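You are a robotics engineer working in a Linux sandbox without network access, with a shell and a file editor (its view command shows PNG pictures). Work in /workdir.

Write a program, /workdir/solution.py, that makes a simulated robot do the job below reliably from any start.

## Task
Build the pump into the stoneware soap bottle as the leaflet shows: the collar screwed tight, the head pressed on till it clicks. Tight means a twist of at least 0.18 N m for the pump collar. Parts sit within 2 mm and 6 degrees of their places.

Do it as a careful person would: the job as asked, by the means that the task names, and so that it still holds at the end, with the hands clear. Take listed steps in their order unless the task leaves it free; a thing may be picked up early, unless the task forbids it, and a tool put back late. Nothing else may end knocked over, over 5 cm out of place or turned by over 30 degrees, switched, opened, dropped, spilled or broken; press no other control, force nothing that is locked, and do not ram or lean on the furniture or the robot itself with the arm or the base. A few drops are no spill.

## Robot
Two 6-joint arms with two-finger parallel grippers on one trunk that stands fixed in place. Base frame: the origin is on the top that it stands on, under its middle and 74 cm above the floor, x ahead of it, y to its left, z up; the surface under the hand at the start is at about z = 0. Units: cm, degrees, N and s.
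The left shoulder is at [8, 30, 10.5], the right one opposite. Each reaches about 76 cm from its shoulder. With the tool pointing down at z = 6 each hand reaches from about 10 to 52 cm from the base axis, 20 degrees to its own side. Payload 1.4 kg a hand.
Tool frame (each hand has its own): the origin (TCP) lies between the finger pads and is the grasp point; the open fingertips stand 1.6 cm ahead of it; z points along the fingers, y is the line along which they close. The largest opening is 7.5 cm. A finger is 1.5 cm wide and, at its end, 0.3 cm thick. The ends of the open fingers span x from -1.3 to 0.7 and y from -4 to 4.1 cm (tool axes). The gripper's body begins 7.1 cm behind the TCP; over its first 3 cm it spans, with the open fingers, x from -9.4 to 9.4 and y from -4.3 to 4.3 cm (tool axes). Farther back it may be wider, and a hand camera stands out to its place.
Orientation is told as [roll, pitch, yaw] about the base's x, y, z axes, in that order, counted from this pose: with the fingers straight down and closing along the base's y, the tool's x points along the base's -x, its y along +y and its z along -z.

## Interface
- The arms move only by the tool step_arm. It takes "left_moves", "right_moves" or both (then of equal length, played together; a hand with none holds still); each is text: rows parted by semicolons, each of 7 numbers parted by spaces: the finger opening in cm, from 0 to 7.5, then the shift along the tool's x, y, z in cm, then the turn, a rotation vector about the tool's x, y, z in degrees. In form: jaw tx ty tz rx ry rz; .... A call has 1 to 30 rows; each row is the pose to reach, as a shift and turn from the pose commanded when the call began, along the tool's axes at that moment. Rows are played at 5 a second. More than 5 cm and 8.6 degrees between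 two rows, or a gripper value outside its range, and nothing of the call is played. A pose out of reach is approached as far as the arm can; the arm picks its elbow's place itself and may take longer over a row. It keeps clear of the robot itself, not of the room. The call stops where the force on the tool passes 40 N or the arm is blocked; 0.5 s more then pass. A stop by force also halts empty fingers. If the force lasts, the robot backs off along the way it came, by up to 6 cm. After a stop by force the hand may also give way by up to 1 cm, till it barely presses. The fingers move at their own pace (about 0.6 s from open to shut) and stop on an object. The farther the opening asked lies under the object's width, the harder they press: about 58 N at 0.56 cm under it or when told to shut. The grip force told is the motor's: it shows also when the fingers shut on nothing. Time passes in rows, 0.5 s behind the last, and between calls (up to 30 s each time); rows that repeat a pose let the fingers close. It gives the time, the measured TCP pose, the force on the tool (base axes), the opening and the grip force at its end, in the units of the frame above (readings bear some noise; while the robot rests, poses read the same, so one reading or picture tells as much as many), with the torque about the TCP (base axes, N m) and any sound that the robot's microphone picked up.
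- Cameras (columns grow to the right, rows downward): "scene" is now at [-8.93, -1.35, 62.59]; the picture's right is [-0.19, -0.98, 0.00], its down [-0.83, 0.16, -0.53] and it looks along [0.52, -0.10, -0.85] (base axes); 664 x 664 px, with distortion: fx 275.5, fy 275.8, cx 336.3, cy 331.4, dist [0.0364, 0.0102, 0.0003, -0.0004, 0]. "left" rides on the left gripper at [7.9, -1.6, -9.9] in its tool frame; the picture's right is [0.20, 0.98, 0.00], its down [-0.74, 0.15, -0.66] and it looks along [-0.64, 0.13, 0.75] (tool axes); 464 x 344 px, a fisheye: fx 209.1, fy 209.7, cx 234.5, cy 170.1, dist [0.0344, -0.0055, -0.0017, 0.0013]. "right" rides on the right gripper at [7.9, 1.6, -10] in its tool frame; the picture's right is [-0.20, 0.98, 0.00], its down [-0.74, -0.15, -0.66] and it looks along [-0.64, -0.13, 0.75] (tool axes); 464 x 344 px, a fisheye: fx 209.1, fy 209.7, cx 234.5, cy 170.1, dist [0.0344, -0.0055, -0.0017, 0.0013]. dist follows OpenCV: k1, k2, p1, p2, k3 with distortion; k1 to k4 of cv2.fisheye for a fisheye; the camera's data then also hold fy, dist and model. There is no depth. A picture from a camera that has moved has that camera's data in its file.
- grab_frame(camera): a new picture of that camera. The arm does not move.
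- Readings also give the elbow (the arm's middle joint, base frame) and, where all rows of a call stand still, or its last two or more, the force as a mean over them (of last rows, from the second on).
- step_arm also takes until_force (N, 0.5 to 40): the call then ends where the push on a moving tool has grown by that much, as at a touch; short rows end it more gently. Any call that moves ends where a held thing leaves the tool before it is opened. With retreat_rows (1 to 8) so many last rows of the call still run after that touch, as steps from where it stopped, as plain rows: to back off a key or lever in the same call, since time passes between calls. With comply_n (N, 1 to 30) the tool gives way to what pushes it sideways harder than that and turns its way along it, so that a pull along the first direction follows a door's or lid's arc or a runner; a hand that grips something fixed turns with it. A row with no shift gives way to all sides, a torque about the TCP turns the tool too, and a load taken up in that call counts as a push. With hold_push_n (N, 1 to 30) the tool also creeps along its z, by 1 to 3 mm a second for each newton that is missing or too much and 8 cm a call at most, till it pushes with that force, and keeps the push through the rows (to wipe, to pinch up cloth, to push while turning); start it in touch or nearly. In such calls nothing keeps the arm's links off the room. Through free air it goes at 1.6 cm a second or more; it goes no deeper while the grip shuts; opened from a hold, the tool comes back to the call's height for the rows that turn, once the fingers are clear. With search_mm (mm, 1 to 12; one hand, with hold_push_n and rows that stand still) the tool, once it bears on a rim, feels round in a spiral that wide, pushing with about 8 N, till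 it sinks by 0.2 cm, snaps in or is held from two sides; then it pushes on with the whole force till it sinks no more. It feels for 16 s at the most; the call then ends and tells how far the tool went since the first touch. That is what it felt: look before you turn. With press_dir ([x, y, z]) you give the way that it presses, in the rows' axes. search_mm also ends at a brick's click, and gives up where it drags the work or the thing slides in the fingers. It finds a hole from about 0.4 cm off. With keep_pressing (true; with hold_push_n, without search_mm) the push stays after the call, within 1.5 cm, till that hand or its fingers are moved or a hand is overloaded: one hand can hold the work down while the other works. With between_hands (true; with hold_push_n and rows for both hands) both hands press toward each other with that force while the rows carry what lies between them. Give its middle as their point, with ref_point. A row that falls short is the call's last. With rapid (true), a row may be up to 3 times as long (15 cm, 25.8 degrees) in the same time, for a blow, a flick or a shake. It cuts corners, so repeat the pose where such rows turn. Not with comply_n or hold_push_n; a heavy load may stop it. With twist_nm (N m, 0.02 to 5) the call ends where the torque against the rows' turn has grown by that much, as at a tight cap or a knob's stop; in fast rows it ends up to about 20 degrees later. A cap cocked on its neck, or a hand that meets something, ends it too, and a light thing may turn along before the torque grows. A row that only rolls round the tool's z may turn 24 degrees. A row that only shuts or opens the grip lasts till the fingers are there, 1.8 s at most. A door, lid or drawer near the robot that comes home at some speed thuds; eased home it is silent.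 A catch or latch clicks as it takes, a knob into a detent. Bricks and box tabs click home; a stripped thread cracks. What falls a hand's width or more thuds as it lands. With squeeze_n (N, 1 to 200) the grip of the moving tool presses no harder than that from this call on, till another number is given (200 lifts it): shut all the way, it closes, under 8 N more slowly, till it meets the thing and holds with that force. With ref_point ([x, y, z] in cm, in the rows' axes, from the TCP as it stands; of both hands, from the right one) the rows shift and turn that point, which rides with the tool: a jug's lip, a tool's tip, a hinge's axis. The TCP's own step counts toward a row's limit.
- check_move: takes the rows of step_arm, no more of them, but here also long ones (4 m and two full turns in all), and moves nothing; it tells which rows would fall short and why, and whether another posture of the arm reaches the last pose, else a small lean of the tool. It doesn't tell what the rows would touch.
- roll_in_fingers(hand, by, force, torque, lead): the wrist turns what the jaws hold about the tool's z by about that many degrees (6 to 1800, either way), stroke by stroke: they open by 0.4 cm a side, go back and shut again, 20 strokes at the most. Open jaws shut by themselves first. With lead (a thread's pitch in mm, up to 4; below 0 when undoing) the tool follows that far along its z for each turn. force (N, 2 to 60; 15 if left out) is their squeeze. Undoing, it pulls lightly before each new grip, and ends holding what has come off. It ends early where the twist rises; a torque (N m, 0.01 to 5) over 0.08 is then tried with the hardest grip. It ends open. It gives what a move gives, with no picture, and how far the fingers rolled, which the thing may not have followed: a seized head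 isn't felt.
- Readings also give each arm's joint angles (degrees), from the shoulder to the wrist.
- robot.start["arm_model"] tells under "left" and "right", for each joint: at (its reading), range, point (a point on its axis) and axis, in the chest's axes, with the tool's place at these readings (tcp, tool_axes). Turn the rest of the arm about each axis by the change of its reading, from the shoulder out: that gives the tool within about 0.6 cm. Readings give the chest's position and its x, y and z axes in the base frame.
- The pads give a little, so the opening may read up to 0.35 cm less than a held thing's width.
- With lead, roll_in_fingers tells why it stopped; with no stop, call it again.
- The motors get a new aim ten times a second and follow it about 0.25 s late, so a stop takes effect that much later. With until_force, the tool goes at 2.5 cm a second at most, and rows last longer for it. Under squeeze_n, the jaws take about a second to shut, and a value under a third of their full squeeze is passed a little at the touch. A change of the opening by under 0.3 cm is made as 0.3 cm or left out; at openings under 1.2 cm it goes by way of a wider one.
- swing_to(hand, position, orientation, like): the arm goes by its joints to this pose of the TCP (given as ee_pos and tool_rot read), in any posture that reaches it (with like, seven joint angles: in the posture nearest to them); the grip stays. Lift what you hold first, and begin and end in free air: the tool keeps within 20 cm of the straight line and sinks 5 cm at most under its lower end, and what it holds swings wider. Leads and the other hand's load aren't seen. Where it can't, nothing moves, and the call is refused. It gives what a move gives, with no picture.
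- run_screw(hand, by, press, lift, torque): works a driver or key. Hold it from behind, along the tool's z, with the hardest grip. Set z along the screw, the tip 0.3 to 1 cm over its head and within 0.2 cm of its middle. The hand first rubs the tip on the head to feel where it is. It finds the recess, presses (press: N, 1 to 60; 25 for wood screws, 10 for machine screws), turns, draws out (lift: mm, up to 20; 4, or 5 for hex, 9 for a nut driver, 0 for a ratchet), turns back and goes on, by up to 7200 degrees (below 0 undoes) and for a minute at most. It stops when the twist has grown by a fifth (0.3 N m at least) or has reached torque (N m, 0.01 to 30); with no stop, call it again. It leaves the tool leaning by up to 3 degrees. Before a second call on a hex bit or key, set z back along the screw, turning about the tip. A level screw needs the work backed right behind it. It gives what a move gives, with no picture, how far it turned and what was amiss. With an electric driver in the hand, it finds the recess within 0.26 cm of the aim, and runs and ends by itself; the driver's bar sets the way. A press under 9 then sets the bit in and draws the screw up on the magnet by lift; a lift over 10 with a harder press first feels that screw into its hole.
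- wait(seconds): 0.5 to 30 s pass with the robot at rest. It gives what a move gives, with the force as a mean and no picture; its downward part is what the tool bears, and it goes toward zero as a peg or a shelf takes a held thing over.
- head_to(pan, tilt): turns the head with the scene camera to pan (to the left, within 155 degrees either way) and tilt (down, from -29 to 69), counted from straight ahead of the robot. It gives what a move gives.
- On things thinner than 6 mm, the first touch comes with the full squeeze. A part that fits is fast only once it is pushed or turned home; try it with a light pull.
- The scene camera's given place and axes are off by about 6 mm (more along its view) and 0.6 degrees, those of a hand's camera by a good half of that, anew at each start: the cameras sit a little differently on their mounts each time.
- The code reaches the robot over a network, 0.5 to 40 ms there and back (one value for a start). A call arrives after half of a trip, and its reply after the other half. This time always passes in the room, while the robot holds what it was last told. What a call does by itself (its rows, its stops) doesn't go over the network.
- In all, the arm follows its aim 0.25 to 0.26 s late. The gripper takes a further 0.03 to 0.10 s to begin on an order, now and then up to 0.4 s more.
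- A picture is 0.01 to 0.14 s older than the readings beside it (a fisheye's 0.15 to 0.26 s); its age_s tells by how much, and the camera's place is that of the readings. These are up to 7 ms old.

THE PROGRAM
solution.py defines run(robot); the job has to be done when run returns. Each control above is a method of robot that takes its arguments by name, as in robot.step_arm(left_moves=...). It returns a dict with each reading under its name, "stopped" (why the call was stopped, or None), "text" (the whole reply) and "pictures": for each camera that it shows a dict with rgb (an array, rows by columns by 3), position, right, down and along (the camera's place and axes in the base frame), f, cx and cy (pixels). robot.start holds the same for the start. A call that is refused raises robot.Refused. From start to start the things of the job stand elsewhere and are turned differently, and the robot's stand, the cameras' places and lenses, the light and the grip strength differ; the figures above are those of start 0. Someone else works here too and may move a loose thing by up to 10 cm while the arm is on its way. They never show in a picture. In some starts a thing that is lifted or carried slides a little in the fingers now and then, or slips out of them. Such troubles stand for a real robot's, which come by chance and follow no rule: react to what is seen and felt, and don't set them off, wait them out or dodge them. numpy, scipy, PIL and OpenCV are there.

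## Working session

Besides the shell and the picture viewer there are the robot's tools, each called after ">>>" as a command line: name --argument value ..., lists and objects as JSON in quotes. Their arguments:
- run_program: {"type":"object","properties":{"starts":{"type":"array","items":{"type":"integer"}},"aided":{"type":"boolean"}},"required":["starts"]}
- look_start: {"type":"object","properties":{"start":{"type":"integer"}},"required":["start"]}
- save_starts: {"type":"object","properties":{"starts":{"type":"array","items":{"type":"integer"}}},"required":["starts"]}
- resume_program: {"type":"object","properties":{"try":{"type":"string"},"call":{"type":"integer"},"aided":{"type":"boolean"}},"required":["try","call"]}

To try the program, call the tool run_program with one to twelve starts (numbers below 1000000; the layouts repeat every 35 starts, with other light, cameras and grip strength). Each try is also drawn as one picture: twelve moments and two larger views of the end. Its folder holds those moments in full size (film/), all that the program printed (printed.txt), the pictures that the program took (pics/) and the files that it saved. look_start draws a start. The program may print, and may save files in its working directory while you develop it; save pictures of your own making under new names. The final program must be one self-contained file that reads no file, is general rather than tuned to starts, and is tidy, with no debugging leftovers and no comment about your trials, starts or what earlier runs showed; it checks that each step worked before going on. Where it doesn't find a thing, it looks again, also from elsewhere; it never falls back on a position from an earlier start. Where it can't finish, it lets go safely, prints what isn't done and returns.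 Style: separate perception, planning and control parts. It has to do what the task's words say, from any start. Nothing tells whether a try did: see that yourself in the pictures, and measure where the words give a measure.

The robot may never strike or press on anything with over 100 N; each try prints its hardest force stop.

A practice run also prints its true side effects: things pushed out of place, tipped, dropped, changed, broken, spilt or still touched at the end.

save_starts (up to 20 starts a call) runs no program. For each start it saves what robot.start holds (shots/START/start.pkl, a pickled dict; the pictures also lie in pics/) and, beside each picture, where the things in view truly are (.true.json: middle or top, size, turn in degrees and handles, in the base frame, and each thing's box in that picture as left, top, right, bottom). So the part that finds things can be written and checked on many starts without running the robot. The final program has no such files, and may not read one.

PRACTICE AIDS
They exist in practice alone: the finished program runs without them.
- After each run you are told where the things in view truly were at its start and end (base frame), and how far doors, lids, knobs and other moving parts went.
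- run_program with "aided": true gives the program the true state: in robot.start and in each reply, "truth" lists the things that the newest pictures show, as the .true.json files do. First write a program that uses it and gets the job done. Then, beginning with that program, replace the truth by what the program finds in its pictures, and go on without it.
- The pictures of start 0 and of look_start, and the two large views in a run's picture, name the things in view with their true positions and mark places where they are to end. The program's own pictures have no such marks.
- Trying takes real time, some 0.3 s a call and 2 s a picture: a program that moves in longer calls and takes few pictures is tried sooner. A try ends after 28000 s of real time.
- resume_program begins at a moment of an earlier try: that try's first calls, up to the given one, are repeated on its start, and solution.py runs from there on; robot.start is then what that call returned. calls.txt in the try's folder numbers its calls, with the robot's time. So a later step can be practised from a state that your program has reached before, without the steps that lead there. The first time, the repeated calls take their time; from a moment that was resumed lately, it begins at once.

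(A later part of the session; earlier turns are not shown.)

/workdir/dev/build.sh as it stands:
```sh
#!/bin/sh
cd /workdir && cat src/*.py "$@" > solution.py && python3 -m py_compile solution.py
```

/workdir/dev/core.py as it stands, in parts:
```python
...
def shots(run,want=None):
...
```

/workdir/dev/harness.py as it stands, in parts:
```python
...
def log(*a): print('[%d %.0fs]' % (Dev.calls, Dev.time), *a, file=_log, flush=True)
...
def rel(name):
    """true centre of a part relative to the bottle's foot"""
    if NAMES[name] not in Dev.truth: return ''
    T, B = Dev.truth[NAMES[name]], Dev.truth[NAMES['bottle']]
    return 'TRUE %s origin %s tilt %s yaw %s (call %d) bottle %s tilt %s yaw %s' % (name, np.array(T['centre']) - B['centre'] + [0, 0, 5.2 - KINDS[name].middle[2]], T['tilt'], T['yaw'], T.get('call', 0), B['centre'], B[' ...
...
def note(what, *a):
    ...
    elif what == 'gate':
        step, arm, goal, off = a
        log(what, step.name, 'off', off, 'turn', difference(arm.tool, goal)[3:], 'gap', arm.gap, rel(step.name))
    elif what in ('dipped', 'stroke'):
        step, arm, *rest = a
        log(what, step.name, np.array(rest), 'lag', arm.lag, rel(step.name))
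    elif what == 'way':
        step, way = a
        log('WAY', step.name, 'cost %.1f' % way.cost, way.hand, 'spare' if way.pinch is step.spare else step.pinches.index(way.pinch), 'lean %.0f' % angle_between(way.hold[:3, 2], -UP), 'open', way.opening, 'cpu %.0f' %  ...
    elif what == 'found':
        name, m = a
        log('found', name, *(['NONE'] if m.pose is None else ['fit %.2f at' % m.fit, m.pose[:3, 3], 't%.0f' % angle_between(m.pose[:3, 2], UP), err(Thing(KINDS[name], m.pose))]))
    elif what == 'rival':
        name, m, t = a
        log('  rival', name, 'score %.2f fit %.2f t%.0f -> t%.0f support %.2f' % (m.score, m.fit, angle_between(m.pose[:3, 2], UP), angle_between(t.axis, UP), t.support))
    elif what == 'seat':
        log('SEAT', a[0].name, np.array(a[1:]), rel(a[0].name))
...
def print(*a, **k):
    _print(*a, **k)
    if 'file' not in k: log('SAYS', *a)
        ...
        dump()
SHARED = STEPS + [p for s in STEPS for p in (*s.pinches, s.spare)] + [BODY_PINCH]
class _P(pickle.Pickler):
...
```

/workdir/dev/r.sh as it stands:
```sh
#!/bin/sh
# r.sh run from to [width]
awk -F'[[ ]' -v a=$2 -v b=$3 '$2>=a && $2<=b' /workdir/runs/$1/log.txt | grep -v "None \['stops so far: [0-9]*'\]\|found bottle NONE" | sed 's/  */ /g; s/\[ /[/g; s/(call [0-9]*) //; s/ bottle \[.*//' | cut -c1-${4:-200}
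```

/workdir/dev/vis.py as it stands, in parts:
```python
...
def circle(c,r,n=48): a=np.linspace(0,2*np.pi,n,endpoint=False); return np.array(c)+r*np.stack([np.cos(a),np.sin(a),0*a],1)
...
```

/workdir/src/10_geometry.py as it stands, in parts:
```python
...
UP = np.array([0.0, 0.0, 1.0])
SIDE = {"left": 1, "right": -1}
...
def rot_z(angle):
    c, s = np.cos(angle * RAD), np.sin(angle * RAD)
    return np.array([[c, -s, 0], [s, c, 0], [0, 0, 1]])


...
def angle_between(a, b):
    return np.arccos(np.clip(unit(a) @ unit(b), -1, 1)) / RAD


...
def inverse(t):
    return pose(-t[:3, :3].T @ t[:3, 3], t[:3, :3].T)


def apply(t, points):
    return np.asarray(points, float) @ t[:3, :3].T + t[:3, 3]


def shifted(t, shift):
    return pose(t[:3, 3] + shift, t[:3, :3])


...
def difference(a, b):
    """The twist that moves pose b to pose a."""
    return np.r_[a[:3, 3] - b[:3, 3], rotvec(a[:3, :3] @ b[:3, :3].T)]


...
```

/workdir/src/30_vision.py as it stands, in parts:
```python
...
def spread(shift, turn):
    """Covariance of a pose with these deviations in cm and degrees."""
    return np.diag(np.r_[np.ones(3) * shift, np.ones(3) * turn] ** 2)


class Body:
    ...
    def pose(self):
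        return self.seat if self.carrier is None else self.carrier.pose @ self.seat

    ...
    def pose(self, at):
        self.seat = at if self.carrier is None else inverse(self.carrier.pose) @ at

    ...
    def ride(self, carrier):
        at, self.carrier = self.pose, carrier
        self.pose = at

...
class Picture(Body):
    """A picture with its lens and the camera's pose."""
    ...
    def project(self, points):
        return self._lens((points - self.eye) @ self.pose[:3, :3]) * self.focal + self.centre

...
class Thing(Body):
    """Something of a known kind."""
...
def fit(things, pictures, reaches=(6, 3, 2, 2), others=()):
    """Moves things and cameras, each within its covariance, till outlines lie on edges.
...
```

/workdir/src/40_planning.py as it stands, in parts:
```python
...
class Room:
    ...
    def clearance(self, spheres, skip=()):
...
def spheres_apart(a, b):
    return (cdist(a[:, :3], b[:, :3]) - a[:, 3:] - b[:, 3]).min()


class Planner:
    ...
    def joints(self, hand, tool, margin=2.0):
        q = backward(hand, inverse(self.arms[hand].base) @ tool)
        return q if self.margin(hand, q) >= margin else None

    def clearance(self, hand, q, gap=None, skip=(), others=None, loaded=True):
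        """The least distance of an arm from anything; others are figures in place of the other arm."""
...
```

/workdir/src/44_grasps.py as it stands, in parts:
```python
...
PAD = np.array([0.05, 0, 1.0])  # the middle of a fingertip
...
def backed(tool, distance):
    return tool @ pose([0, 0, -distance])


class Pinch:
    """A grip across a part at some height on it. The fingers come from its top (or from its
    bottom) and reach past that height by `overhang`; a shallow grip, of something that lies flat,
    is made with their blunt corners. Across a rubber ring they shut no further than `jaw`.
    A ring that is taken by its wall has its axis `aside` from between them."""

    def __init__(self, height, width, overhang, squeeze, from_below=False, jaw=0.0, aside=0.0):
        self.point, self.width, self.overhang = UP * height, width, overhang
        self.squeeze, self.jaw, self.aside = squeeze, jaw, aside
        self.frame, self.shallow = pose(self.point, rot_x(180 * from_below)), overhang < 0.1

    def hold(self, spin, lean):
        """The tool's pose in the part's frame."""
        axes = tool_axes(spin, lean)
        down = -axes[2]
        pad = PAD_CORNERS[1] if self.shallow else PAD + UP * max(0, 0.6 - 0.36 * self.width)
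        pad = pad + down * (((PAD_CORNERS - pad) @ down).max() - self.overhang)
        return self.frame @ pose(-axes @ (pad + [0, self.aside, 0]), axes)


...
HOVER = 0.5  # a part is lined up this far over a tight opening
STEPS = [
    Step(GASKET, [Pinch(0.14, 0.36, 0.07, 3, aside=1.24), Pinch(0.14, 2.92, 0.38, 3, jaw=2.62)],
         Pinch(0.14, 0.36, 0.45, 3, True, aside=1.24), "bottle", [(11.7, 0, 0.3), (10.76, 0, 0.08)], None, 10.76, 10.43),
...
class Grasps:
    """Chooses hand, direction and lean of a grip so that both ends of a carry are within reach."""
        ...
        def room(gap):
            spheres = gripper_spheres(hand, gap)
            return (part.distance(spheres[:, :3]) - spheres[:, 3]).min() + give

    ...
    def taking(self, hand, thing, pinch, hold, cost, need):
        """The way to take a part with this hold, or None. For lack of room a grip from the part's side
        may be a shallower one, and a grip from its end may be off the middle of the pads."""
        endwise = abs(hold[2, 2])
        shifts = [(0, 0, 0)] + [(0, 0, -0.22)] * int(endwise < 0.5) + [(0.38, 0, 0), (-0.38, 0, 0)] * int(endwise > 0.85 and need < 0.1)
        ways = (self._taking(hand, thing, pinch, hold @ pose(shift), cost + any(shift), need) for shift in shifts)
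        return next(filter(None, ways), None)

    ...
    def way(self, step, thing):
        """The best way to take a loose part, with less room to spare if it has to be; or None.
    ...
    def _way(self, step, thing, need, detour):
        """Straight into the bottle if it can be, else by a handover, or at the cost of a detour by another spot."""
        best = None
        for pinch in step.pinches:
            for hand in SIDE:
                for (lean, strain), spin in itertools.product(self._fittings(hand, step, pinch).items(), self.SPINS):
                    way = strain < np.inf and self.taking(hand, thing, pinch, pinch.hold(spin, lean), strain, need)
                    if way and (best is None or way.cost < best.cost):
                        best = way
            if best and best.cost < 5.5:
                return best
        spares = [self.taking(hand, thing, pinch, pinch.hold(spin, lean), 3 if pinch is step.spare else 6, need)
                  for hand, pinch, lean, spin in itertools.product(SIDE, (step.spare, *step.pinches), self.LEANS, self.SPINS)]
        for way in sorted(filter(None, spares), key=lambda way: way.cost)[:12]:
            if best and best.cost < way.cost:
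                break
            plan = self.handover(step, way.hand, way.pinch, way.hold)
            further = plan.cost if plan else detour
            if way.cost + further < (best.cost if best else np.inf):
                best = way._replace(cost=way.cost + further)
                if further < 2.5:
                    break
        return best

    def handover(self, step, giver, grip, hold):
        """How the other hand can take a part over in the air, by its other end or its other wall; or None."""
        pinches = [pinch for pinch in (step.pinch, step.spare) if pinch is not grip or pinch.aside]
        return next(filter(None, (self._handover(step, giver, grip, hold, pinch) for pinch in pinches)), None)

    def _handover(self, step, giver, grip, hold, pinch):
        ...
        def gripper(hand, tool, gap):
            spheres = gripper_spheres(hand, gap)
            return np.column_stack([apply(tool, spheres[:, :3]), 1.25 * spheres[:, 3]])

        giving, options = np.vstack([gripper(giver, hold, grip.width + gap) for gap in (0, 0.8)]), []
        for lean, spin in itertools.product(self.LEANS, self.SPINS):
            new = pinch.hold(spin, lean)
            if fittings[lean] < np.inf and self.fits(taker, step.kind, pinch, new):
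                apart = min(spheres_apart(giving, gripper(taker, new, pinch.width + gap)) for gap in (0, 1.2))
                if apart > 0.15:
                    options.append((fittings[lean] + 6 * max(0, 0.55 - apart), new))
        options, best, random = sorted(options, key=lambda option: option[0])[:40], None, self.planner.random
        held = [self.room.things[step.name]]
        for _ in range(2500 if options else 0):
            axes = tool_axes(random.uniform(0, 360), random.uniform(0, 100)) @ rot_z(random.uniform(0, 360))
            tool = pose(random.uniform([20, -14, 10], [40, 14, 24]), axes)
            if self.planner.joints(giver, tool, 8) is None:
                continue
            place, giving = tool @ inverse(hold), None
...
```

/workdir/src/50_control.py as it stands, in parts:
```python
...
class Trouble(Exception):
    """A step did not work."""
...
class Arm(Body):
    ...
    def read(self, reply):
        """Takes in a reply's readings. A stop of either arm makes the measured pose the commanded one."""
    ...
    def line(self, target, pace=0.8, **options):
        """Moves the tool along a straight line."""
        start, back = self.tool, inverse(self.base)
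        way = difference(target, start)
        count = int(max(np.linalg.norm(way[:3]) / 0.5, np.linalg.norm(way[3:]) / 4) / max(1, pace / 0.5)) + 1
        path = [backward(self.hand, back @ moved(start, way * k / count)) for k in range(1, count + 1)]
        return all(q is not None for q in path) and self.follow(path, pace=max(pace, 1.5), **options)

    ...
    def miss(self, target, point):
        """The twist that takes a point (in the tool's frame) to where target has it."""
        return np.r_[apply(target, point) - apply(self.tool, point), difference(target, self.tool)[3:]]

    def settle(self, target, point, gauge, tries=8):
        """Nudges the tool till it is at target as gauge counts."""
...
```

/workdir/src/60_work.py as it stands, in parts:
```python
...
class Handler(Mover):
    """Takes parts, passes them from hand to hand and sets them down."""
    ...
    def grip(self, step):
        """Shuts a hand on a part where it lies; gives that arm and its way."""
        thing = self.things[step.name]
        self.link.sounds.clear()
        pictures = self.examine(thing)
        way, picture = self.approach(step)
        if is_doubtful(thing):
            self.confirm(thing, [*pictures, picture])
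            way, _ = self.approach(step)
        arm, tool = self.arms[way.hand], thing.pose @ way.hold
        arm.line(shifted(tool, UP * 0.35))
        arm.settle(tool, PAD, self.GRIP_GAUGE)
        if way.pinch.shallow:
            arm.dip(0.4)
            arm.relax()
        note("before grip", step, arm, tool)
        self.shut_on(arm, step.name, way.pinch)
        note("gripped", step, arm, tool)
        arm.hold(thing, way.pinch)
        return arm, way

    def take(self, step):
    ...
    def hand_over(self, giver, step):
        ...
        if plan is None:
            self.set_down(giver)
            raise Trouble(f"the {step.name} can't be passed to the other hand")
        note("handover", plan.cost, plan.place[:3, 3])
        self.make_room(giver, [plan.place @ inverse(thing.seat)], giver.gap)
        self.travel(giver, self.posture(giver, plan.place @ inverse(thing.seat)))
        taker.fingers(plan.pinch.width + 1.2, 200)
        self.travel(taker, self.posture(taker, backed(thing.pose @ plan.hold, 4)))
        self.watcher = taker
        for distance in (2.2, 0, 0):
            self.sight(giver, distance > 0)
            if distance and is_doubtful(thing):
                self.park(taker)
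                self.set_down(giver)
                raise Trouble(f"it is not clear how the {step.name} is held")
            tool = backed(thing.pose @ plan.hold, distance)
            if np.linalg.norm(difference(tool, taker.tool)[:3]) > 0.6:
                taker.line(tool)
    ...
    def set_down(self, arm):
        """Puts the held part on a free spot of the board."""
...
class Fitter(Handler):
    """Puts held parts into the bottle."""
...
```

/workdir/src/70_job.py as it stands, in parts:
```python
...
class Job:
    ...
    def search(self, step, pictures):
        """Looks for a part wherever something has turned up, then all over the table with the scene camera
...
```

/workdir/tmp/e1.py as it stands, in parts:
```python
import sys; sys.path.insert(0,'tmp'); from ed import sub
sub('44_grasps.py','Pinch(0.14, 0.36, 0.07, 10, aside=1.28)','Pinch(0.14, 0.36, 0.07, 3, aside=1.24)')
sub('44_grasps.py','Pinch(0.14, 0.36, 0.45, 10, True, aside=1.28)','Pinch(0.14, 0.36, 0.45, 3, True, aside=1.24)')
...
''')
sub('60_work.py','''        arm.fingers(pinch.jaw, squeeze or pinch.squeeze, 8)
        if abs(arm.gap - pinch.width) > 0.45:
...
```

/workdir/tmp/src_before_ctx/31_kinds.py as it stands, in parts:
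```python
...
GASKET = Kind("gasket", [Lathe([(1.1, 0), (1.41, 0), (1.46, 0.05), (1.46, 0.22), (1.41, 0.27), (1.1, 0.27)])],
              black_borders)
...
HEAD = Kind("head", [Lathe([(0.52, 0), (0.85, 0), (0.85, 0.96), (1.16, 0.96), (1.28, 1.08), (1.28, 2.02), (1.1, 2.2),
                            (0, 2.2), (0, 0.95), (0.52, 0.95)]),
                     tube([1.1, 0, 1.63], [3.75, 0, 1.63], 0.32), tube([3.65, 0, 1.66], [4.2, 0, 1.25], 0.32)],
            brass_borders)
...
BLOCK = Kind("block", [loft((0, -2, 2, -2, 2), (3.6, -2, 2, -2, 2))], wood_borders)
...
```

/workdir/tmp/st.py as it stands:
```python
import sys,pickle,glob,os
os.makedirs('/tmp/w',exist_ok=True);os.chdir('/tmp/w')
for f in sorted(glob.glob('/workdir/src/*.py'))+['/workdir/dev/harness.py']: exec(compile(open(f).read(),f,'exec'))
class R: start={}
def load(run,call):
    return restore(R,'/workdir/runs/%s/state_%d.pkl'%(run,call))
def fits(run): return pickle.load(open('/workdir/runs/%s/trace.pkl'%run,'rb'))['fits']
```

View /workdir/tmp/v.png

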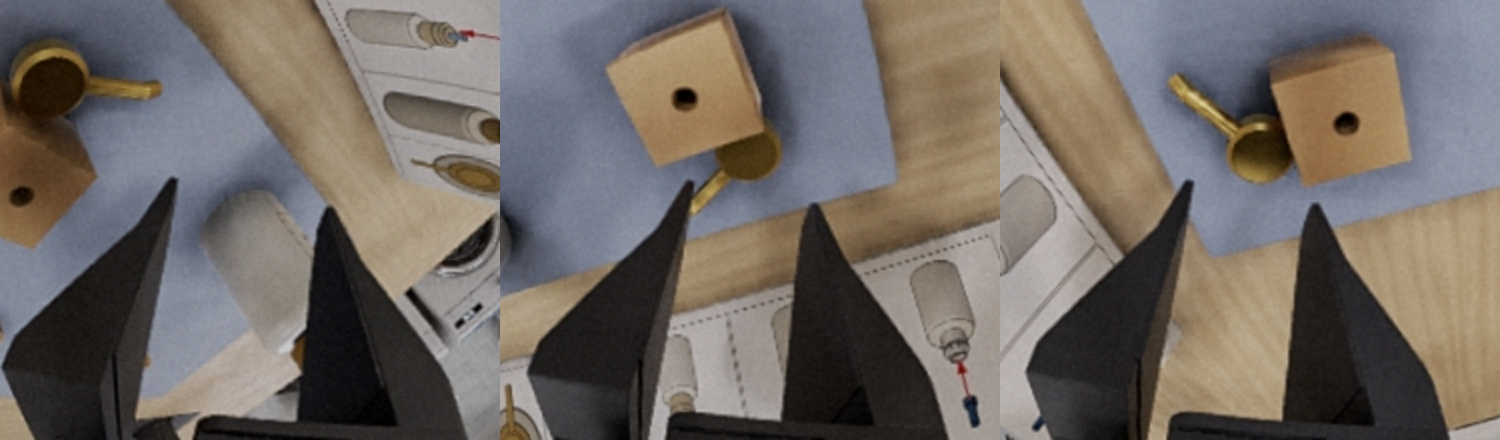

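```bash
cd /workdir && sh dev/r.sh 042_start226 858 897 230 | sed 's/| bottle [^|]*//' | cut -c1-230; ls runs/042_start226/ | grep state; python3 - <<'E'
exec(open('/workdir/tmp/st.py').read())
run='042_start226'
import re
calls=sorted(int(re.search(r'state_(\d+)',f).group(1)) for f in glob.glob('/workdir/runs/%s/state_*.pkl'%run))
job=load(run,calls[-1]); room=job.room
S=pickle.load(open('/workdir/runs/%s/shots.pkl'%run,'rb'))
block=room.fixtures[0]
ims=[]
for i in (205,207,211):
    s=S[i]; d=dict(s['data'],rgb=cv2.imdecode(s['png'],1)[...,::-1]); p=Picture(d); p.pose=s['pose']; p.cov=spread(0.01,0.01); p.screens=[]
    t=Thing(BLOCK,block.pose,spread([0.3,0.3,0.01],[0.1,0.1,2])); fit([t],[p],(6,3,2)); print(i,difference(t.pose,block.pose),t.support,t.points)
    im=cv2.resize(cv2.imdecode(s['png'],1),None,fx=5,fy=5,interpolation=cv2.INTER_CUBIC)
    for u in p.project(apply(block.pose,BLOCK.shell)): cv2.circle(im,tuple(((u+0.5)*5).astype(int)),3,(0,0,255),-1)
    c=((p.project(apply(block.pose,[[1.5,0,2]]))[0])*5).astype(int); im=cv2.copyMakeBorder(im,250,250,250,250,0); ims.append(im[c[1]:c[1]+500,c[0]:c[0]+500])
cv2.imwrite('/workdir/tmp/v.png',np.hstack(ims))
head=room.things['head']; head.pose=S[207]['things']['head']; print(apply(inverse(block.pose),head.position), (inverse(block.pose)@head.pose)[:3,0])
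E
```

```text
[859 1420s] measured #95 pics [306, 307] | piston 0.84/28 t1.3 err [0.17 -0.03 -0.09] | collar 0.72/147 t0.6 err [0.07 -0.01 -0.04] | head 0.67/249 t74.6 err [0.06 -0.02 -0.05] T75
[861 1422s] measured #96 pics [308] | piston 0.00/0 t1.3 err [0.15 -0.09 -0.1 ] | collar 0.78/34 t0.6 err [0.09 -0.03 -0.03] | head 0.67/150 t74.7 err [0.08 -0.05 -0.04] T75
[861 1422s] handover 0.77 [31.81 -12.24 16.44]
[867 1432s] no way left 2.0 -0.25 4
[875 1446s] measured #97 pics [314, 315] | piston 0.71/32 t1.3 err [0.12 -0.11 -0.11] | collar 0.76/107 t0.6 err [0.07 -0.04 -0.03] | head 0.74/152 t151.3 err [0.16 -0.2 -0.06] T151
[876 1448s] NOTE step_arm None ["left hand out of reach, approached as far as the arm can: row 5 (row 5: the arm would meet the robot's body; short by 2.9 cm and 1.0 degrees)"]
[879 1449s] measured #98 pics [316, 317] | piston 0.61/15 t1.3 err [0.12 -0.09 -0.1 ] | collar 0.59/75 t0.6 err [0.07 -0.04 -0.03] | head 0.77/188 t151.1 err [0.06 -0.21 -0.05] T151
[880 1451s] NOTE step_arm None ["left hand out of reach, approached as far as the arm can: row 1 (row 1: the arm would meet the robot's body; short by 3.5 cm and 5.0 degrees)"]
[883 1452s] measured #99 pics [318, 319] | piston 0.61/15 t1.3 err [0.11 -0.09 -0.1 ] | collar 0.58/75 t0.6 err [0.05 -0.03 -0.04] | head 0.77/188 t151.0 err [0.04 -0.2 -0.03] T151
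[883 1452s] REFUSED step_arm {}
[883 1452s] before grip head pad off [-7.39 12.81 -8.24] gap 3.77 q [-91. 26. 36. -39. 64. -108.] lag [-0.47 0.85 0.89 -0.09 0.52 -0.52]
[885 1458s] SAYS the fingers did not get hold of the head
[894 1469s] measured #100 pics [320] | piston 0.61/15 t1.3 err [0.09 -0.06 -0.1 ] | collar 0.80/51 t0.6 err [0.03 -0. -0.03] | head 0.71/152 t151.6 err [0.08 -0.2 -0.12] T151
[894 1469s] handover 0.51 [24. -11.61 12.53]
state_143.pkl
state_178.pkl
state_232.pkl
state_293.pkl
state_356.pkl
state_39.pkl
state_471.pkl
state_588.pkl
state_77.pkl
205 [ 0.14  0.17 -0.   -0.    0.   -0.41] 0.45255474452554745 134
207 [ 0.03  0.05 -0.   -0.01 -0.01 -0.45] 0.7446808510638298 138
211 [ 0.03  0.03 -0.    0.   -0.   -0.23] 0.5766423357664233 134
[ 3.42  1.09 -0.  ] [ 0.48 -0.88  0.  ]
```

View /workdir/tmp/v.png

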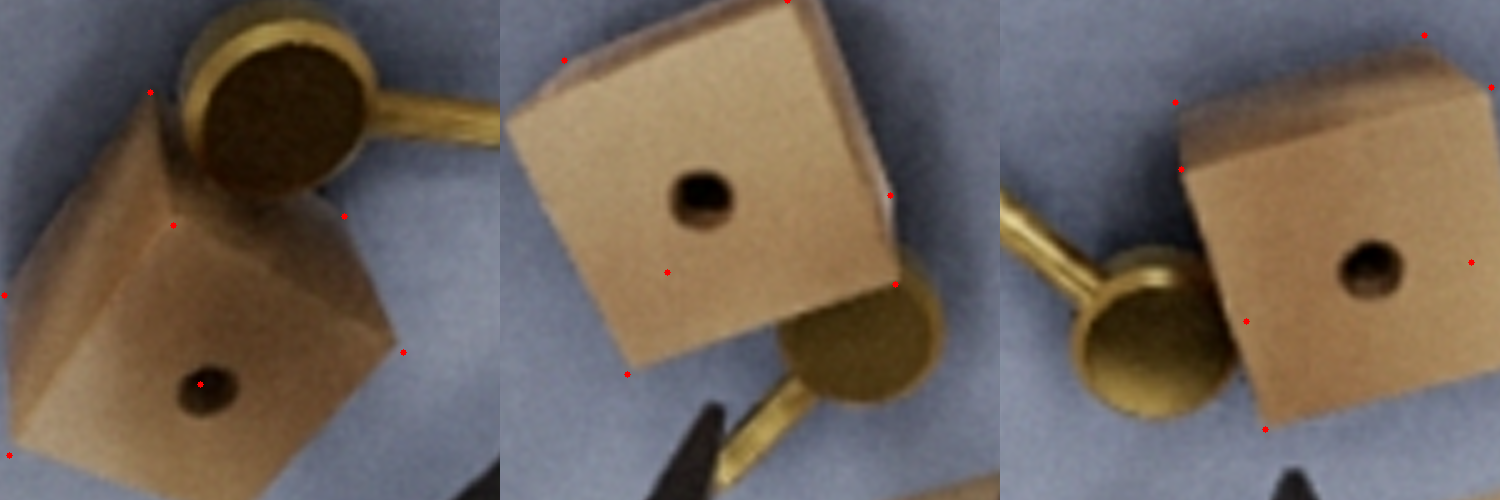

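```bash
cd /workdir && grep -n "spare" src/*.py dev/*.py | grep -v "^src/44" ; python3 - <<'E'
import sys; sys.path.insert(0,'tmp'); from ed import sub
sub('44_grasps.py','''    A ring that is taken by its wall has its axis `aside` from between them."""

    def __init__(self, height, width, overhang, squeeze, from_below=False, jaw=0.0, aside=0.0):
        self.point, self.width, self.overhang = UP * height, width, overhang''','''    A ring that is taken by its wall has its axis `aside` from between them; a spout is taken so far `out`."""

    def __init__(self, height, width, overhang, squeeze, from_below=False, jaw=0.0, aside=0.0, out=0.0):
        self.point, self.width, self.overhang = np.array([out, 0, height]), width, overhang''')
sub('44_grasps.py','''STEPS = [
''','''SPOUT_PINCH = Pinch(1.63, 0.64, 0.6, 20, out=2.6)
STEPS = [
''')
sub('44_grasps.py','''        spares = [self.taking(hand, thing, pinch, pinch.hold(spin, lean), 3 if pinch is step.spare else 6, need)
                  for hand, pinch, lean, spin in itertools.product(SIDE, (step.spare, *step.pinches), self.LEANS, self.SPINS)]''','''        others = [(step.spare, 3), *[(pinch, 6) for pinch in step.pinches], *[(SPOUT_PINCH, 5)] * (step.kind is HEAD)]
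        spares = [self.taking(hand, thing, pinch, pinch.hold(spin, lean), cost, need)
                  for hand, (pinch, cost), lean, spin in itertools.product(SIDE, others, self.LEANS, self.SPINS)]''')
sub('44_grasps.py','''                if apart > 0.15:
''','''                if apart > 0.15 and spheres_apart(giving, gripper(taker, backed(new, 4), pinch.width + 1.2)) > 1.1:
''')
sub('60_work.py','''        self.watcher = taker
        for distance''','''        if np.linalg.norm(thing.position - plan.place[:3, 3]) > 4:
            raise Trouble("the hands have not come together")
        self.watcher = taker
        for distance''')
sub('60_work.py','''        arm.line(shifted(tool, UP * 0.35))
        arm.settle(tool, PAD, self.GRIP_GAUGE)
''','''        arm.line(shifted(tool, UP * 0.35))
        if arm.miss(tool, PAD)[2] < -1.4:
            arm.line(shifted(tool, UP * way.rise))
            raise Trouble(f"the fingers are held up on their way to the {step.name}")
        arm.settle(tool, PAD, self.GRIP_GAUGE)
''')
E
sed -i "s/'spare' if way.pinch is step.spare else step.pinches.index(way.pinch)/'spare' if way.pinch is step.spare else 'spout' if way.pinch is SPOUT_PINCH else step.pinches.index(way.pinch)/; s/+ \[BODY_PINCH\]/+ [BODY_PINCH, SPOUT_PINCH]/" dev/harness.py
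cat > tmp/h1.py <<'E'
exec(open('/workdir/tmp/st.py').read())
import re
for run in sys.argv[1:]:
    calls=sorted(int(re.search(r'state_(\d+)',f).group(1)) for f in glob.glob('/workdir/runs/%s/state_*.pkl'%run))
    job=load(run,calls[-1]); room=job.room; S=pickle.load(open('/workdir/runs/%s/shots.pkl'%run,'rb'))
    L=[l for l in open('/workdir/runs/%s/log.txt'%run) if 'WAY head' in l][0]; c=int(L[1:].split()[0])
    head=room.things['head']; head.pose=[s for s in S if s['call']>c][0]['things']['head']
    g=job.worker.grasps; step=STEPS[-1]; t=time.time(); w=g.way(step,head)
    name=lambda p:'spare' if p is step.spare else 'spout' if p is SPOUT_PINCH else 'top'
    q=g.planner.joints(w.hand,head.pose@w.hold)
    print(run,'was',L.split('head')[1][:36],'now %.1f'%w.cost,w.hand,name(w.pinch),'lean %.0f'%angle_between(w.hold[:3,2],-UP),'room %.2f'%g.planner.clearance(w.hand,q,w.opening,[head],others=()),'%.0fs'%(time.time()-t))
    if w.cost>3:
        p=g.handover(step,w.hand,w.pinch,w.hold); print('    ',p and (round(p.cost,1),name(p.pinch),'lean %.0f'%angle_between(p.hold[:3,2],-UP),p.place[:3,3]))
E
python3 tmp/h1.py 042_start226 042_start213 042_start231 042_start241 042_start243
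```

```text
dev/harness.py:66:        log('WAY', step.name, 'cost %.1f' % way.cost, way.hand, 'spare' if way.pinch is step.spare else step.pinches.index(way.pinch), 'lean %.0f' % angle_between(way.hold[:3, 2], -UP), 'open', way.opening, 'cpu %.0f' % time.process_time())
dev/harness.py:120:SHARED = STEPS + [p for s in STEPS for p in (*s.pinches, s.spare)] + [BODY_PINCH]
042_start226 was  cost 9.3 left 0 lean 0 open 3.86000 now 6.4 left spout lean 0 room 0.74 2s
     (np.float64(0.8), 'top', 'lean 90', array([36.14, -4.09, 17.88]))
042_start213 was  cost 4.0 right spare lean 135 open  now 4.0 right spare lean 135 room 1.13 2s
     (np.float64(0.5), 'top', 'lean 45', array([34.34, 11.25, 12.43]))
042_start231 was  cost 0.3 left 0 lean 38 open 3.8600 now 0.3 left top lean 38 room 1.44 1s
042_start241 was  cost 5.3 right spare lean 180 open  now 5.5 right spare lean 180 room 1.60 2s
     (np.float64(2.4), 'top', 'lean 53', array([37.73,  1.22, 20.41]))
042_start243 was  cost 2.5 right 0 lean 75 open 3.860 now 2.5 right top lean 75 room 0.62 1s
```

```bash
cd /workdir && cat > dev/f2.py <<'E'

# practice only: gasket laid off centre or taken away unnoticed; the head taken by its spout
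_rng = np.random.default_rng(int(time.time() * 1000) % 100000 + os.getpid())
_mode = {'steal': _rng.uniform() < 0.5, 'off': rot_z(_rng.uniform(0, 360))[:, 0] * 0.3}
_goal = Fitter.goal
def goal(self, arm, step, height, spin=None):
    return shifted(_goal(self, arm, step, height, spin), _mode['off'] * (step.kind is GASKET))
Fitter.goal = goal
_build2 = Job.build
def build2(self, step):
    _build2(self, step)
    if step.kind is GASKET and _mode['steal']:
        _mode['steal'] = False
        real = self.room.things['gasket']; fake = copy.copy(real); self.room.built.remove('gasket')
        real.ride(None); real.ride(self.room.things['bottle'])
        try:
            self.worker.set_down(self.worker.take(step))
        except Trouble as t: log('STEAL FAILED', t)
        self.room.things['gasket'] = fake; self.room.built.append('gasket'); log('STOLEN', rel('gasket'))
Job.build = build2
_taking = Grasps.taking
def taking(self, hand, thing, pinch, hold, cost, need):
    return _taking(self, hand, thing, pinch, hold, cost + 8 * (thing.kind is HEAD and pinch is not SPOUT_PINCH and not _mode.get('spouted')), need)
Grasps.taking = taking
_shut = Handler.shut_on
def shut_on(self, arm, name, pinch, squeeze=None):
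    if pinch is SPOUT_PINCH: _mode['spouted'] = True
    _shut(self, arm, name, pinch, squeeze)
Handler.shut_on = shut_on
E
sh dev/build.sh dev/harness.py dev/f2.py
```

```text
(no output)
```

>>> run_program --starts '[261,296,228,229,215,217]' --aided true

```text
start 261: the program ran to its end; ended at 1169 s after 647 calls; force stops 0; side effects: none; picture: runs/043_start261/film.png
truly, at the start (base frame, cm): stoneware bottle middle [40.8, -3.5, 6.4], turned 79.0 degrees; neck gasket middle [27.0, 7.1, 2.3], turned -92.0 degrees; pump barrel middle [27.9, 11.6, 2.2], turned 94.0 degrees; pump spring middle [48.2, -15.7, 1.1], turned -176.0 degrees; pump piston middle [36.8, 7.6, 3.0], turned -101.0 degrees; pump collar middle [22.7, -23.0, 1.8], turned -176.0 degrees; pump head middle [42.7, 11.7, 2.3], turned 27.0 degrees; salts carton middle [54.5, 55.5, 1.0], turned -175.0 degrees; blue work board middle [32.2, -0.6, 2.4], turned -92.0 degrees; soap pump leaflet middle [61.7, 3.8, 13.3], turned -89.0 degrees; lavender soap middle [54.0, 63.5, 1.1], turned 175.0 degrees; nail brush middle [66.0, 55.5, 1.1], turned 170.0 degrees; gift box leaflet middle [35.1, 70.0, 13.3], turned 90.0 degrees; upper deck middle [18.5, 65.0, 1.0], turned -90.0 degrees; balm tin middle [65.5, 63.5, 1.0], turned 90.0 degrees
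truly, at the end (base frame, cm): stoneware bottle middle [14.7, 23.2, 2.9], turned -39.0 degrees; neck gasket middle [33.9, -7.4, 1.4], turned -155.0 degrees; pump barrel middle [26.8, 11.9, 2.2], turned 44.0 degrees; valve ball middle [25.9, -8.3, 2.9], turned -92.0 degrees; pump spring middle [48.2, -15.7, 1.1], turned -176.0 degrees; pump piston middle [36.8, 7.6, 3.0], turned -101.0 degrees; pump collar middle [22.7, -23.0, 1.8], turned -176.0 degrees; pump head middle [42.7, 11.7, 2.3], turned 27.0 degrees; blue work board middle [32.2, -0.6, 2.4], turned -92.0 degrees; upper deck middle [18.5, 65.0, 1.0], turned -90.0 degrees; salts carton middle [54.5, 55.5, 1.0], turned -175.0 degrees; gift box leaflet middle [35.1, 70.0, 13.3], turned 90.0 degrees
the gasket does not sit in its place
the fingers did not get hold of the gasket
the fingers did not get hold of the gasket
no hand can get at the gasket
the bottle has been moved
the fingers did not get hold of the gasket
the bottle has been moved
the gasket has not come up with the fingers
the gasket has not come up with the fingers
it is not clear how the gasket is held
the fingers did not get hold of the gasket
the fingers did not get hold of the gasket
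the fingers did not get hold of the gasket
it is not clear how the gasket is held
the fingers did not get hold of the gasket
it is not clear how the gasket is held
the gasket could not be fitted
Not done: gasket, barrel, ball, spring, piston, collar, head

start 296: the program ran to its end; ended at 654 s after 370 calls; force stops 0; side effects: none; picture: runs/043_start296/film.png
truly, at the start (base frame, cm): stoneware bottle middle [40.8, -3.5, 6.4], turned 79.0 degrees; neck gasket middle [27.0, 7.1, 2.3], turned -92.0 degrees; pump barrel middle [27.9, 11.6, 2.2], turned 94.0 degrees; valve ball middle [25.9, -8.4, 2.9], turned -92.0 degrees; pump spring middle [48.2, -15.7, 1.1], turned -176.0 degrees; pump piston middle [36.8, 7.6, 3.0], turned -101.0 degrees; pump collar middle [22.7, -23.0, 1.8], turned -176.0 degrees; pump head middle [42.7, 11.7, 2.3], turned 27.0 degrees; salts carton middle [54.5, 55.5, 1.0], turned -175.0 degrees; blue work board middle [32.2, -0.6, 2.4], turned -92.0 degrees; soap pump leaflet middle [61.7, 3.8, 13.3], turned -89.0 degrees; lavender soap middle [54.0, 63.5, 1.1], turned 175.0 degrees; nail brush middle [66.0, 55.5, 1.1], turned 170.0 degrees; gift box leaflet middle [35.1, 70.0, 13.3], turned 90.0 degrees; balm tin middle [65.5, 63.5, 1.0], turned 90.0 degrees
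truly, at the end (base frame, cm): stoneware bottle middle [33.0, -2.6, 4.1], turned 89.0 degrees; neck gasket middle [30.6, -12.5, 1.4], turned 109.0 degrees; pump barrel middle [19.2, 3.8, 2.4], turned -88.0 degrees; valve ball middle [25.9, -8.4, 2.9], turned -92.0 degrees; pump spring middle [53.9, -22.0, 1.1], turned -174.0 degrees; pump piston middle [36.8, 7.6, 3.0], turned -101.0 degrees; pump collar middle [22.7, -23.0, 1.8], turned -176.0 degrees; pump head middle [42.7, 11.7, 2.3], turned 27.0 degrees; blue work board middle [32.2, -0.6, 2.4], turned -92.0 degrees; salts carton middle [54.5, 55.5, 1.0], turned -175.0 degrees; gift box leaflet middle [35.1, 70.0, 13.3], turned 90.0 degrees
the bottle has been moved
the bottle is not where it was
the bottle is not where it was
the gasket is no longer in its place
the bottle is not where it was
the gasket has slipped out of the fingers
the bottle is not where it was
the bottle is not where it was
the bottle is not where it was
the bottle is not where it was
the bottle is not where it was
the bottle is not where it was
the bottle is not where it was
the bottle is not where it was
the bottle is not where it was
the bottle is not where it was
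the bottle is not where it was
the bottle is not where it was
the bottle is not where it was
the gasket could not be fitted
Not done: gasket, barrel, ball, spring, piston, collar, head

start 228: the program ran to its end; ended at 1093 s after 722 calls; force stops 1, the hardest at 40 N; side effects: none; picture: runs/043_start228/film.png
truly, at the start (base frame, cm): stoneware bottle middle [38.1, -4.9, 6.4], turned 67.0 degrees; neck gasket middle [25.7, -1.3, 2.3], turned -84.0 degrees; pump barrel middle [46.2, -25.4, 2.2], turned -178.0 degrees; valve ball middle [26.7, -16.8, 2.9], turned -84.0 degrees; pump spring middle [29.0, 7.4, 2.3], turned 66.0 degrees; pump piston middle [30.5, -18.7, 3.0], turned 16.0 degrees; pump collar middle [21.0, -17.6, 2.7], turned -108.0 degrees; pump head middle [33.4, -28.3, 1.3], turned 128.0 degrees; blue work board middle [31.9, -8.2, 2.4], turned -84.0 degrees; salts carton middle [54.5, 50.5, 1.0], turned -175.0 degrees; soap pump leaflet middle [63.4, -13.5, 13.3], turned -87.0 degrees; lavender soap middle [54.0, 58.5, 1.1], turned 175.0 degrees; nail brush middle [66.0, 50.5, 1.1], turned 170.0 degrees; gift box leaflet middle [35.1, 65.0, 13.3], turned 90.0 degrees; upper deck middle [18.5, 60.0, 1.0], turned -90.0 degrees; boat funnel middle [9.5, 53.5, 2.2], turned -90.0 degrees
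truly, at the end (base frame, cm): stoneware bottle middle [38.0, -4.7, 6.4], turned 67.0 degrees; pump piston middle [38.0, -4.6, 13.4], turned -116.0 degrees; pump collar middle [38.0, -4.7, 11.9], turned -61.0 degrees; pump head middle [38.8, -6.0, 15.3], turned 31.0 degrees; blue work board middle [31.9, -8.2, 2.4], turned -84.0 degrees; upper deck middle [18.5, 60.0, 1.0], turned -90.0 degrees; gift box leaflet middle [35.1, 65.0, 13.3], turned 90.0 degrees; salts carton middle [54.5, 50.5, 1.0], turned -175.0 degrees; soap pump leaflet middle [63.4, -13.5, 13.3], turned -87.0 degrees; lavender soap middle [54.0, 58.5, 1.1], turned 175.0 degrees
the head does not sit in its place
The pump is built.

start 229: the program ran to its end; ended at 930 s after 605 calls; force stops 0; side effects: none; picture: runs/043_start229/film.png
truly, at the start (base frame, cm): stoneware bottle middle [34.8, 3.8, 6.4], turned -102.0 degrees; neck gasket middle [27.6, 19.5, 2.3], turned -100.0 degrees; pump barrel middle [40.3, -2.4, 2.2], turned 32.0 degrees; pump spring middle [37.0, 25.3, 2.3], turned 136.0 degrees; pump piston middle [28.7, 0.6, 3.0], turned 105.0 degrees; pump collar middle [43.7, 12.0, 2.7], turned 126.0 degrees; pump head middle [20.4, 26.3, 1.3], turned 114.0 degrees; blue work board middle [31.8, 11.2, 2.4], turned -100.0 degrees; soap pump leaflet middle [64.0, 2.5, 13.3], turned -81.0 degrees; salts carton middle [54.5, 65.5, 1.0], turned -175.0 degrees
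truly, at the end (base frame, cm): stoneware bottle middle [34.8, 3.9, 6.4], turned -106.0 degrees; pump piston middle [34.8, 3.9, 13.4], turned 103.0 degrees; pump collar middle [34.8, 3.9, 11.9], turned 30.0 degrees; pump head middle [36.2, 3.1, 15.4], turned 59.0 degrees; blue work board middle [31.8, 11.2, 2.4], turned -100.0 degrees
The pump is built.

start 215: the program ran to its end; ended at 1401 s after 875 calls; force stops 0; side effects: none; picture: runs/043_start215/film.png
truly, at the start (base frame, cm): stoneware bottle middle [30.3, 5.2, 6.4], turned -104.0 degrees; neck gasket middle [22.6, 10.4, 2.3], turned -94.0 degrees; pump barrel middle [17.4, -9.1, 2.2], turned -166.0 degrees; pump spring middle [37.0, -1.5, 2.3], turned 66.0 degrees; pump piston middle [27.3, 12.8, 3.0], turned -168.0 degrees; pump collar middle [40.4, -11.3, 2.7], turned -171.0 degrees; pump head middle [41.8, 5.9, 2.3], turned 7.0 degrees; soap pump leaflet middle [59.9, 9.0, 13.3], turned -90.0 degrees; blue work board middle [27.5, 2.5, 2.4], turned -94.0 degrees; salts carton middle [49.5, 65.5, 1.0], turned -175.0 degrees; nail brush middle [61.0, 65.5, 1.1], turned 170.0 degrees
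truly, at the end (base frame, cm): stoneware bottle middle [32.4, 3.2, 6.4], turned -131.0 degrees; pump piston middle [32.3, 3.2, 13.4], turned -112.0 degrees; pump collar middle [32.4, 3.2, 11.9], turned 104.0 degrees; pump head middle [33.4, 2.1, 15.3], turned 44.0 degrees; blue work board middle [27.5, 2.5, 2.4], turned -94.0 degrees; soap pump leaflet middle [59.9, 9.0, 13.3], turned -90.0 degrees
the bottle is not where it was
the bottle has been moved
the gasket has slipped out of the fingers
the bottle has been moved
the gasket is no longer in its place
the fingers did not get hold of the gasket
the gasket is not where it was seen
the fingers did not get hold of the gasket
The pump is built.

start 217: the program ran to its end; ended at 1098 s after 729 calls; force stops 0; side effects: none; picture: runs/043_start217/film.png
truly, at the start (base frame, cm): stoneware bottle middle [37.9, 10.7, 6.4], turned -3.0 degrees; neck gasket middle [27.5, 19.5, 2.3], turned -90.0 degrees; pump barrel middle [46.1, -6.8, 2.2], turned -96.0 degrees; pump spring middle [17.5, 12.5, 1.1], turned -93.0 degrees; pump piston middle [32.8, 16.9, 3.0], turned -162.0 degrees; pump collar middle [32.9, 24.4, 2.7], turned -127.0 degrees; pump head middle [21.3, 19.8, 2.3], turned -108.0 degrees; blue work board middle [33.0, 12.0, 2.4], turned -90.0 degrees; soap pump leaflet middle [59.3, 17.5, 13.3], turned -90.0 degrees
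truly, at the end (base frame, cm): stoneware bottle middle [38.1, 10.7, 6.4], turned -8.0 degrees; pump piston middle [38.1, 10.7, 13.4], turned 94.0 degrees; pump collar middle [38.1, 10.7, 11.9], turned 145.0 degrees; pump head middle [39.6, 10.3, 15.3], turned 74.0 degrees; blue work board middle [33.0, 12.0, 2.4], turned -90.0 degrees; soap pump leaflet middle [59.3, 17.5, 13.3], turned -90.0 degrees
the head does not sit in its place
The pump is built.
```

```bash
cd /workdir && cat > tmp/bt.py <<'E'
import pickle,numpy as np,sys
for run in sys.argv[1:]:
    S=pickle.load(open('/workdir/runs/%s/shots.pkl'%run,'rb'))
    last=None;out=[]
    for i,s in enumerate(S):
        b=s['truth'].get('stoneware bottle')
        if b and (last is None or np.abs(np.array(b['centre'])-last).max()>0.45): out.append('%d@%d %s T%d'%(i,s['call'],b['centre'],b['tilt'])); last=b['centre']
    print(run,*out[:7],sep=' | ')
E
python3 tmp/bt.py 043_start261 043_start296 043_start215; sh dev/r.sh 043_start261 39 150 190 | grep -v "rival\|fill\|newcomer" | sed 's/| bottle [^|]*//' | tail -n +8 | head -34
```

```text
043_start261 | 0@0 [40.8, -3.5, 6.4] T0 | 59@158 [15.1, 18.9, 2.9] T90 | 66@170 [14.4, 17.9, 3.2] T97 | 68@173 [13.9, 18.1, 2.9] T90 | 69@174 [15.0, 18.3, 2.9] T90 | 83@199 [14.8, 23.1, 2.9] T92
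043_start296 | 0@0 [40.8, -3.5, 6.4] T0 | 49@106 [33.0, -2.6, 4.1] T90
043_start215 | 0@0 [30.3, 5.2, 6.4] T0 | 30@54 [35.1, 8.2, 6.4] T0 | 53@109 [34.9, 8.3, 9.0] T2 | 56@116 [32.4, 3.0, 6.4] T0
[73 133s] measured #4 pics [36, 37] | gasket 0.79/206 t0.1 err [-0.09 -0.06 0.08]
[73 133s] gate gasket off [0.07 -0.12 -0.06] turn [-0.08 0.07 -0. ] gap 2.83 TRUE gasket origin [0.2 -0.4 11.57] tilt 0 yaw 164.0
[77 136s] measured #5 pics [38, 39] | gasket 0.72/206 t0.2 err [-0.1 -0.13 0.02]
[77 136s] gate gasket off [0.04 0.02 0.22] turn [0.08 -0.09 0. ] gap 2.83 TRUE gasket origin [0.2 -0.2 10.96] tilt 0 yaw 164.0
[86 145s] measured #6 pics [40, 41] | gasket 0.77/205 t0.8 err [-0.09 -0.05 0.05]
[86 145s] gate gasket off [0.16 -0.23 0.15] turn [-0.65 -0.46 -0. ] gap 2.83 TRUE gasket origin [0.3 -0.5 10.86] tilt 0 yaw 162.0
[95 156s] measured #7 pics [42, 43] | gasket 0.75/211 t0.6 err [-0.11 -0.09 0.08]
[95 156s] gate gasket off [0.01 0.1 0.18] turn [0.54 0.23 0. ] gap 2.83 TRUE gasket origin [0.2 -0.2 10.86] tilt 1 yaw 162.0
[104 167s] measured #8 pics [44, 45] | gasket 0.77/210 t0.2 err [-0.05 -0.04 0.09]
[104 167s] gate gasket off [0.07 0.05 0.19] turn [0.24 0.02 0. ] gap 2.83 TRUE gasket origin [0.2 -0.3 10.86] tilt 1 yaw 163.0
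[113 177s] measured #9 pics [46, 47] | gasket 0.72/207 t0.1 err [-0.06 -0.03 0.08]
[113 177s] gate gasket off [0.05 0.07 0.18] turn [0.11 0.12 0. ] gap 2.83 TRUE gasket origin [0.2 -0.3 10.86] tilt 1 yaw 164.0
[118 182s] measured #10 pics [48, 49] | gasket 0.81/225 t1.1 err [0.05 -0.05 -0.07]
[118 182s] SEAT gasket [0.52 -0.04 1.02] TRUE gasket origin [0.2 -0.5 10.46] tilt 0 yaw 164.0
[118 182s] SAYS the gasket does not sit in its place
[125 192s] WAY gasket cost 2.0 right 0 lean 30 open 1.6600000000000001 cpu 30
[129 201s] measured #11 pics [54] | gasket 0.77/89 t1.1 err [0.04 0.02 -0.08]
[133 206s] before grip gasket pad off [-0.02 0.03 -0.18] gap 1.63 q [53. 35. -21. 73. -30. -98.] lag [-0.08 0.05 0. -0.02 0.21 -0.01]
[135 209s] NOTE step_arm stopped in row 4 (right hand): the held thing left the tool; the commanded pose is now the measured one ['stopped in row 4 (right hand): the held thing left the tool
[136 210s] SAYS the fingers did not get hold of the gasket
[140 214s] found bottle fit 0.56 at [41.97 -2.4 1. ] t0 err [-0.26 0.08 -0.2 ]
[143 219s] WAY gasket cost 2.1 right 0 lean 30 open 1.6600000000000001 cpu 32
[147 223s] measured #12 pics [58] | gasket 0.85/89 t0.9 err [-0.04 -0.06 -0.09]
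```

```bash
cd /workdir && sh dev/r.sh 043_start296 39 150 190 | grep -v "rival\|fill\|newcomer" | sed 's/| bottle [^|]*//' | tail -n +12 | head -30
```

```text
[75 121s] gate gasket off [-0.04 0.03 0.04] turn [-0.24 -0.04 -0. ] gap 2.85 TRUE gasket origin [0. -0.3 10.77] tilt 0 yaw -77.0
[80 127s] measured #7 pics [41, 42] | gasket 0.75/209 t0.5 err [0.01 -0.03 -0.09]
[80 127s] SEAT gasket [0.27 -0.06 0.46] TRUE gasket origin [0. -0.3 10.46] tilt 0 yaw -77.0
[85 134s] WAY gasket cost 2.8 left 0 lean 23 open 1.6600000000000001 cpu 27
[91 147s] measured #8 pics [48] | gasket 0.80/81 t0.6 err [-0.11 0.09 -0.1 ]
[102 162s] before grip gasket pad off [0.21 0.24 -0.14] gap 1.67 q [-54. 36. -26. 73. 21. 113.] lag [-0.08 0.07 0. 0.02 0.01 -0.01]
[104 166s] NOTE step_arm None ['heard: thud']
[105 167s] STEAL FAILED the fingers did not get hold of the gasket
[105 167s] STOLEN TRUE gasket origin [9.6 -1.2 2.37] tilt 0 yaw 91.0
[105 167s] CHECKPOINT barrel 105
[106 167s] found bottle fit 0.77 at [32.77 -3.66 1. ] t0 err [-1.67 0.06 2.1 ] T90
[106 167s] SAYS the bottle has been moved
[112 182s] measured #9 pics [51] | barrel 0.86/189 t83.9 err [-0.08 0.11 -0.05] T84
[113 182s] found bottle fit 0.73 at [33.05 -3.67 1. ] t0 err [-1.4 0.05 2.1 ] T90
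[115 187s] measured #10 pics [51, 53] | barrel 0.87/451 t83.7 err [-0.07 0.09 -0.04] T84
[115 187s] WAY barrel cost 1.1 left 0 lean 90 open 4.2 cpu 31
[117 189s] found bottle fit 0.79 at [33.01 -3.73 1. ] t0 err [-1.43 -0.02 2.1 ] T90
[119 193s] measured #11 pics [55] | barrel 0.88/215 t83.8 err [-0.08 0.09 -0.04] T84
[121 196s] before grip barrel pad off [-0. -0.01 -0.05] gap 4.22 q [-29. 17. 17. 50. -2. -32.] lag [-0.07 0.98 0.08 -0.54 -0.23 0.09]
[122 199s] gripped barrel pad off [-0.07 -0.02 -0.2 ] gap 2.81 q [-29. 17. 17. 50. -2. -32.] lag [-0.03 0.7 0.08 -0.56 -0.21 0.09]
[124 201s] found bottle fit 0.78 at [33.03 -3.63 1. ] t0 err [-1.41 0.09 2.1 ] T90
[127 207s] measured #12 pics [57] | gasket 0.00/91 t0.5 err [-10.95 1.12 10.31]
[127 207s] measured #13 pics [57] | gasket 0.00/86 t0.5 err [-11.25 2.24 10.31]
[127 207s] SAYS the bottle is not where it was
[130 210s] found bottle fit 0.78 at [33. -3.63 1. ] t0 err [-1.44 0.09 2.1 ] T90
[132 214s] found bottle fit 0.79 at [33. -3.73 1. ] t0 err [-1.44 -0.01 2.1 ] T90
[134 218s] found bottle fit 0.79 at [33.03 -3.63 1. ] t0 err [-1.41 0.09 2.1 ] T90
[135 218s] found bottle fit 0.79 at [33.02 -3.63 1. ] t0 err [-1.43 0.09 2.1 ] T90
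[138 225s] measured #14 pics [62] | gasket 0.00/88 t0.5 err [-11.53 1.04 10.3 ]
[138 225s] measured #15 pics [62] | gasket 0.00/83 t0.5 err [-11.31 2.34 10.31]
```

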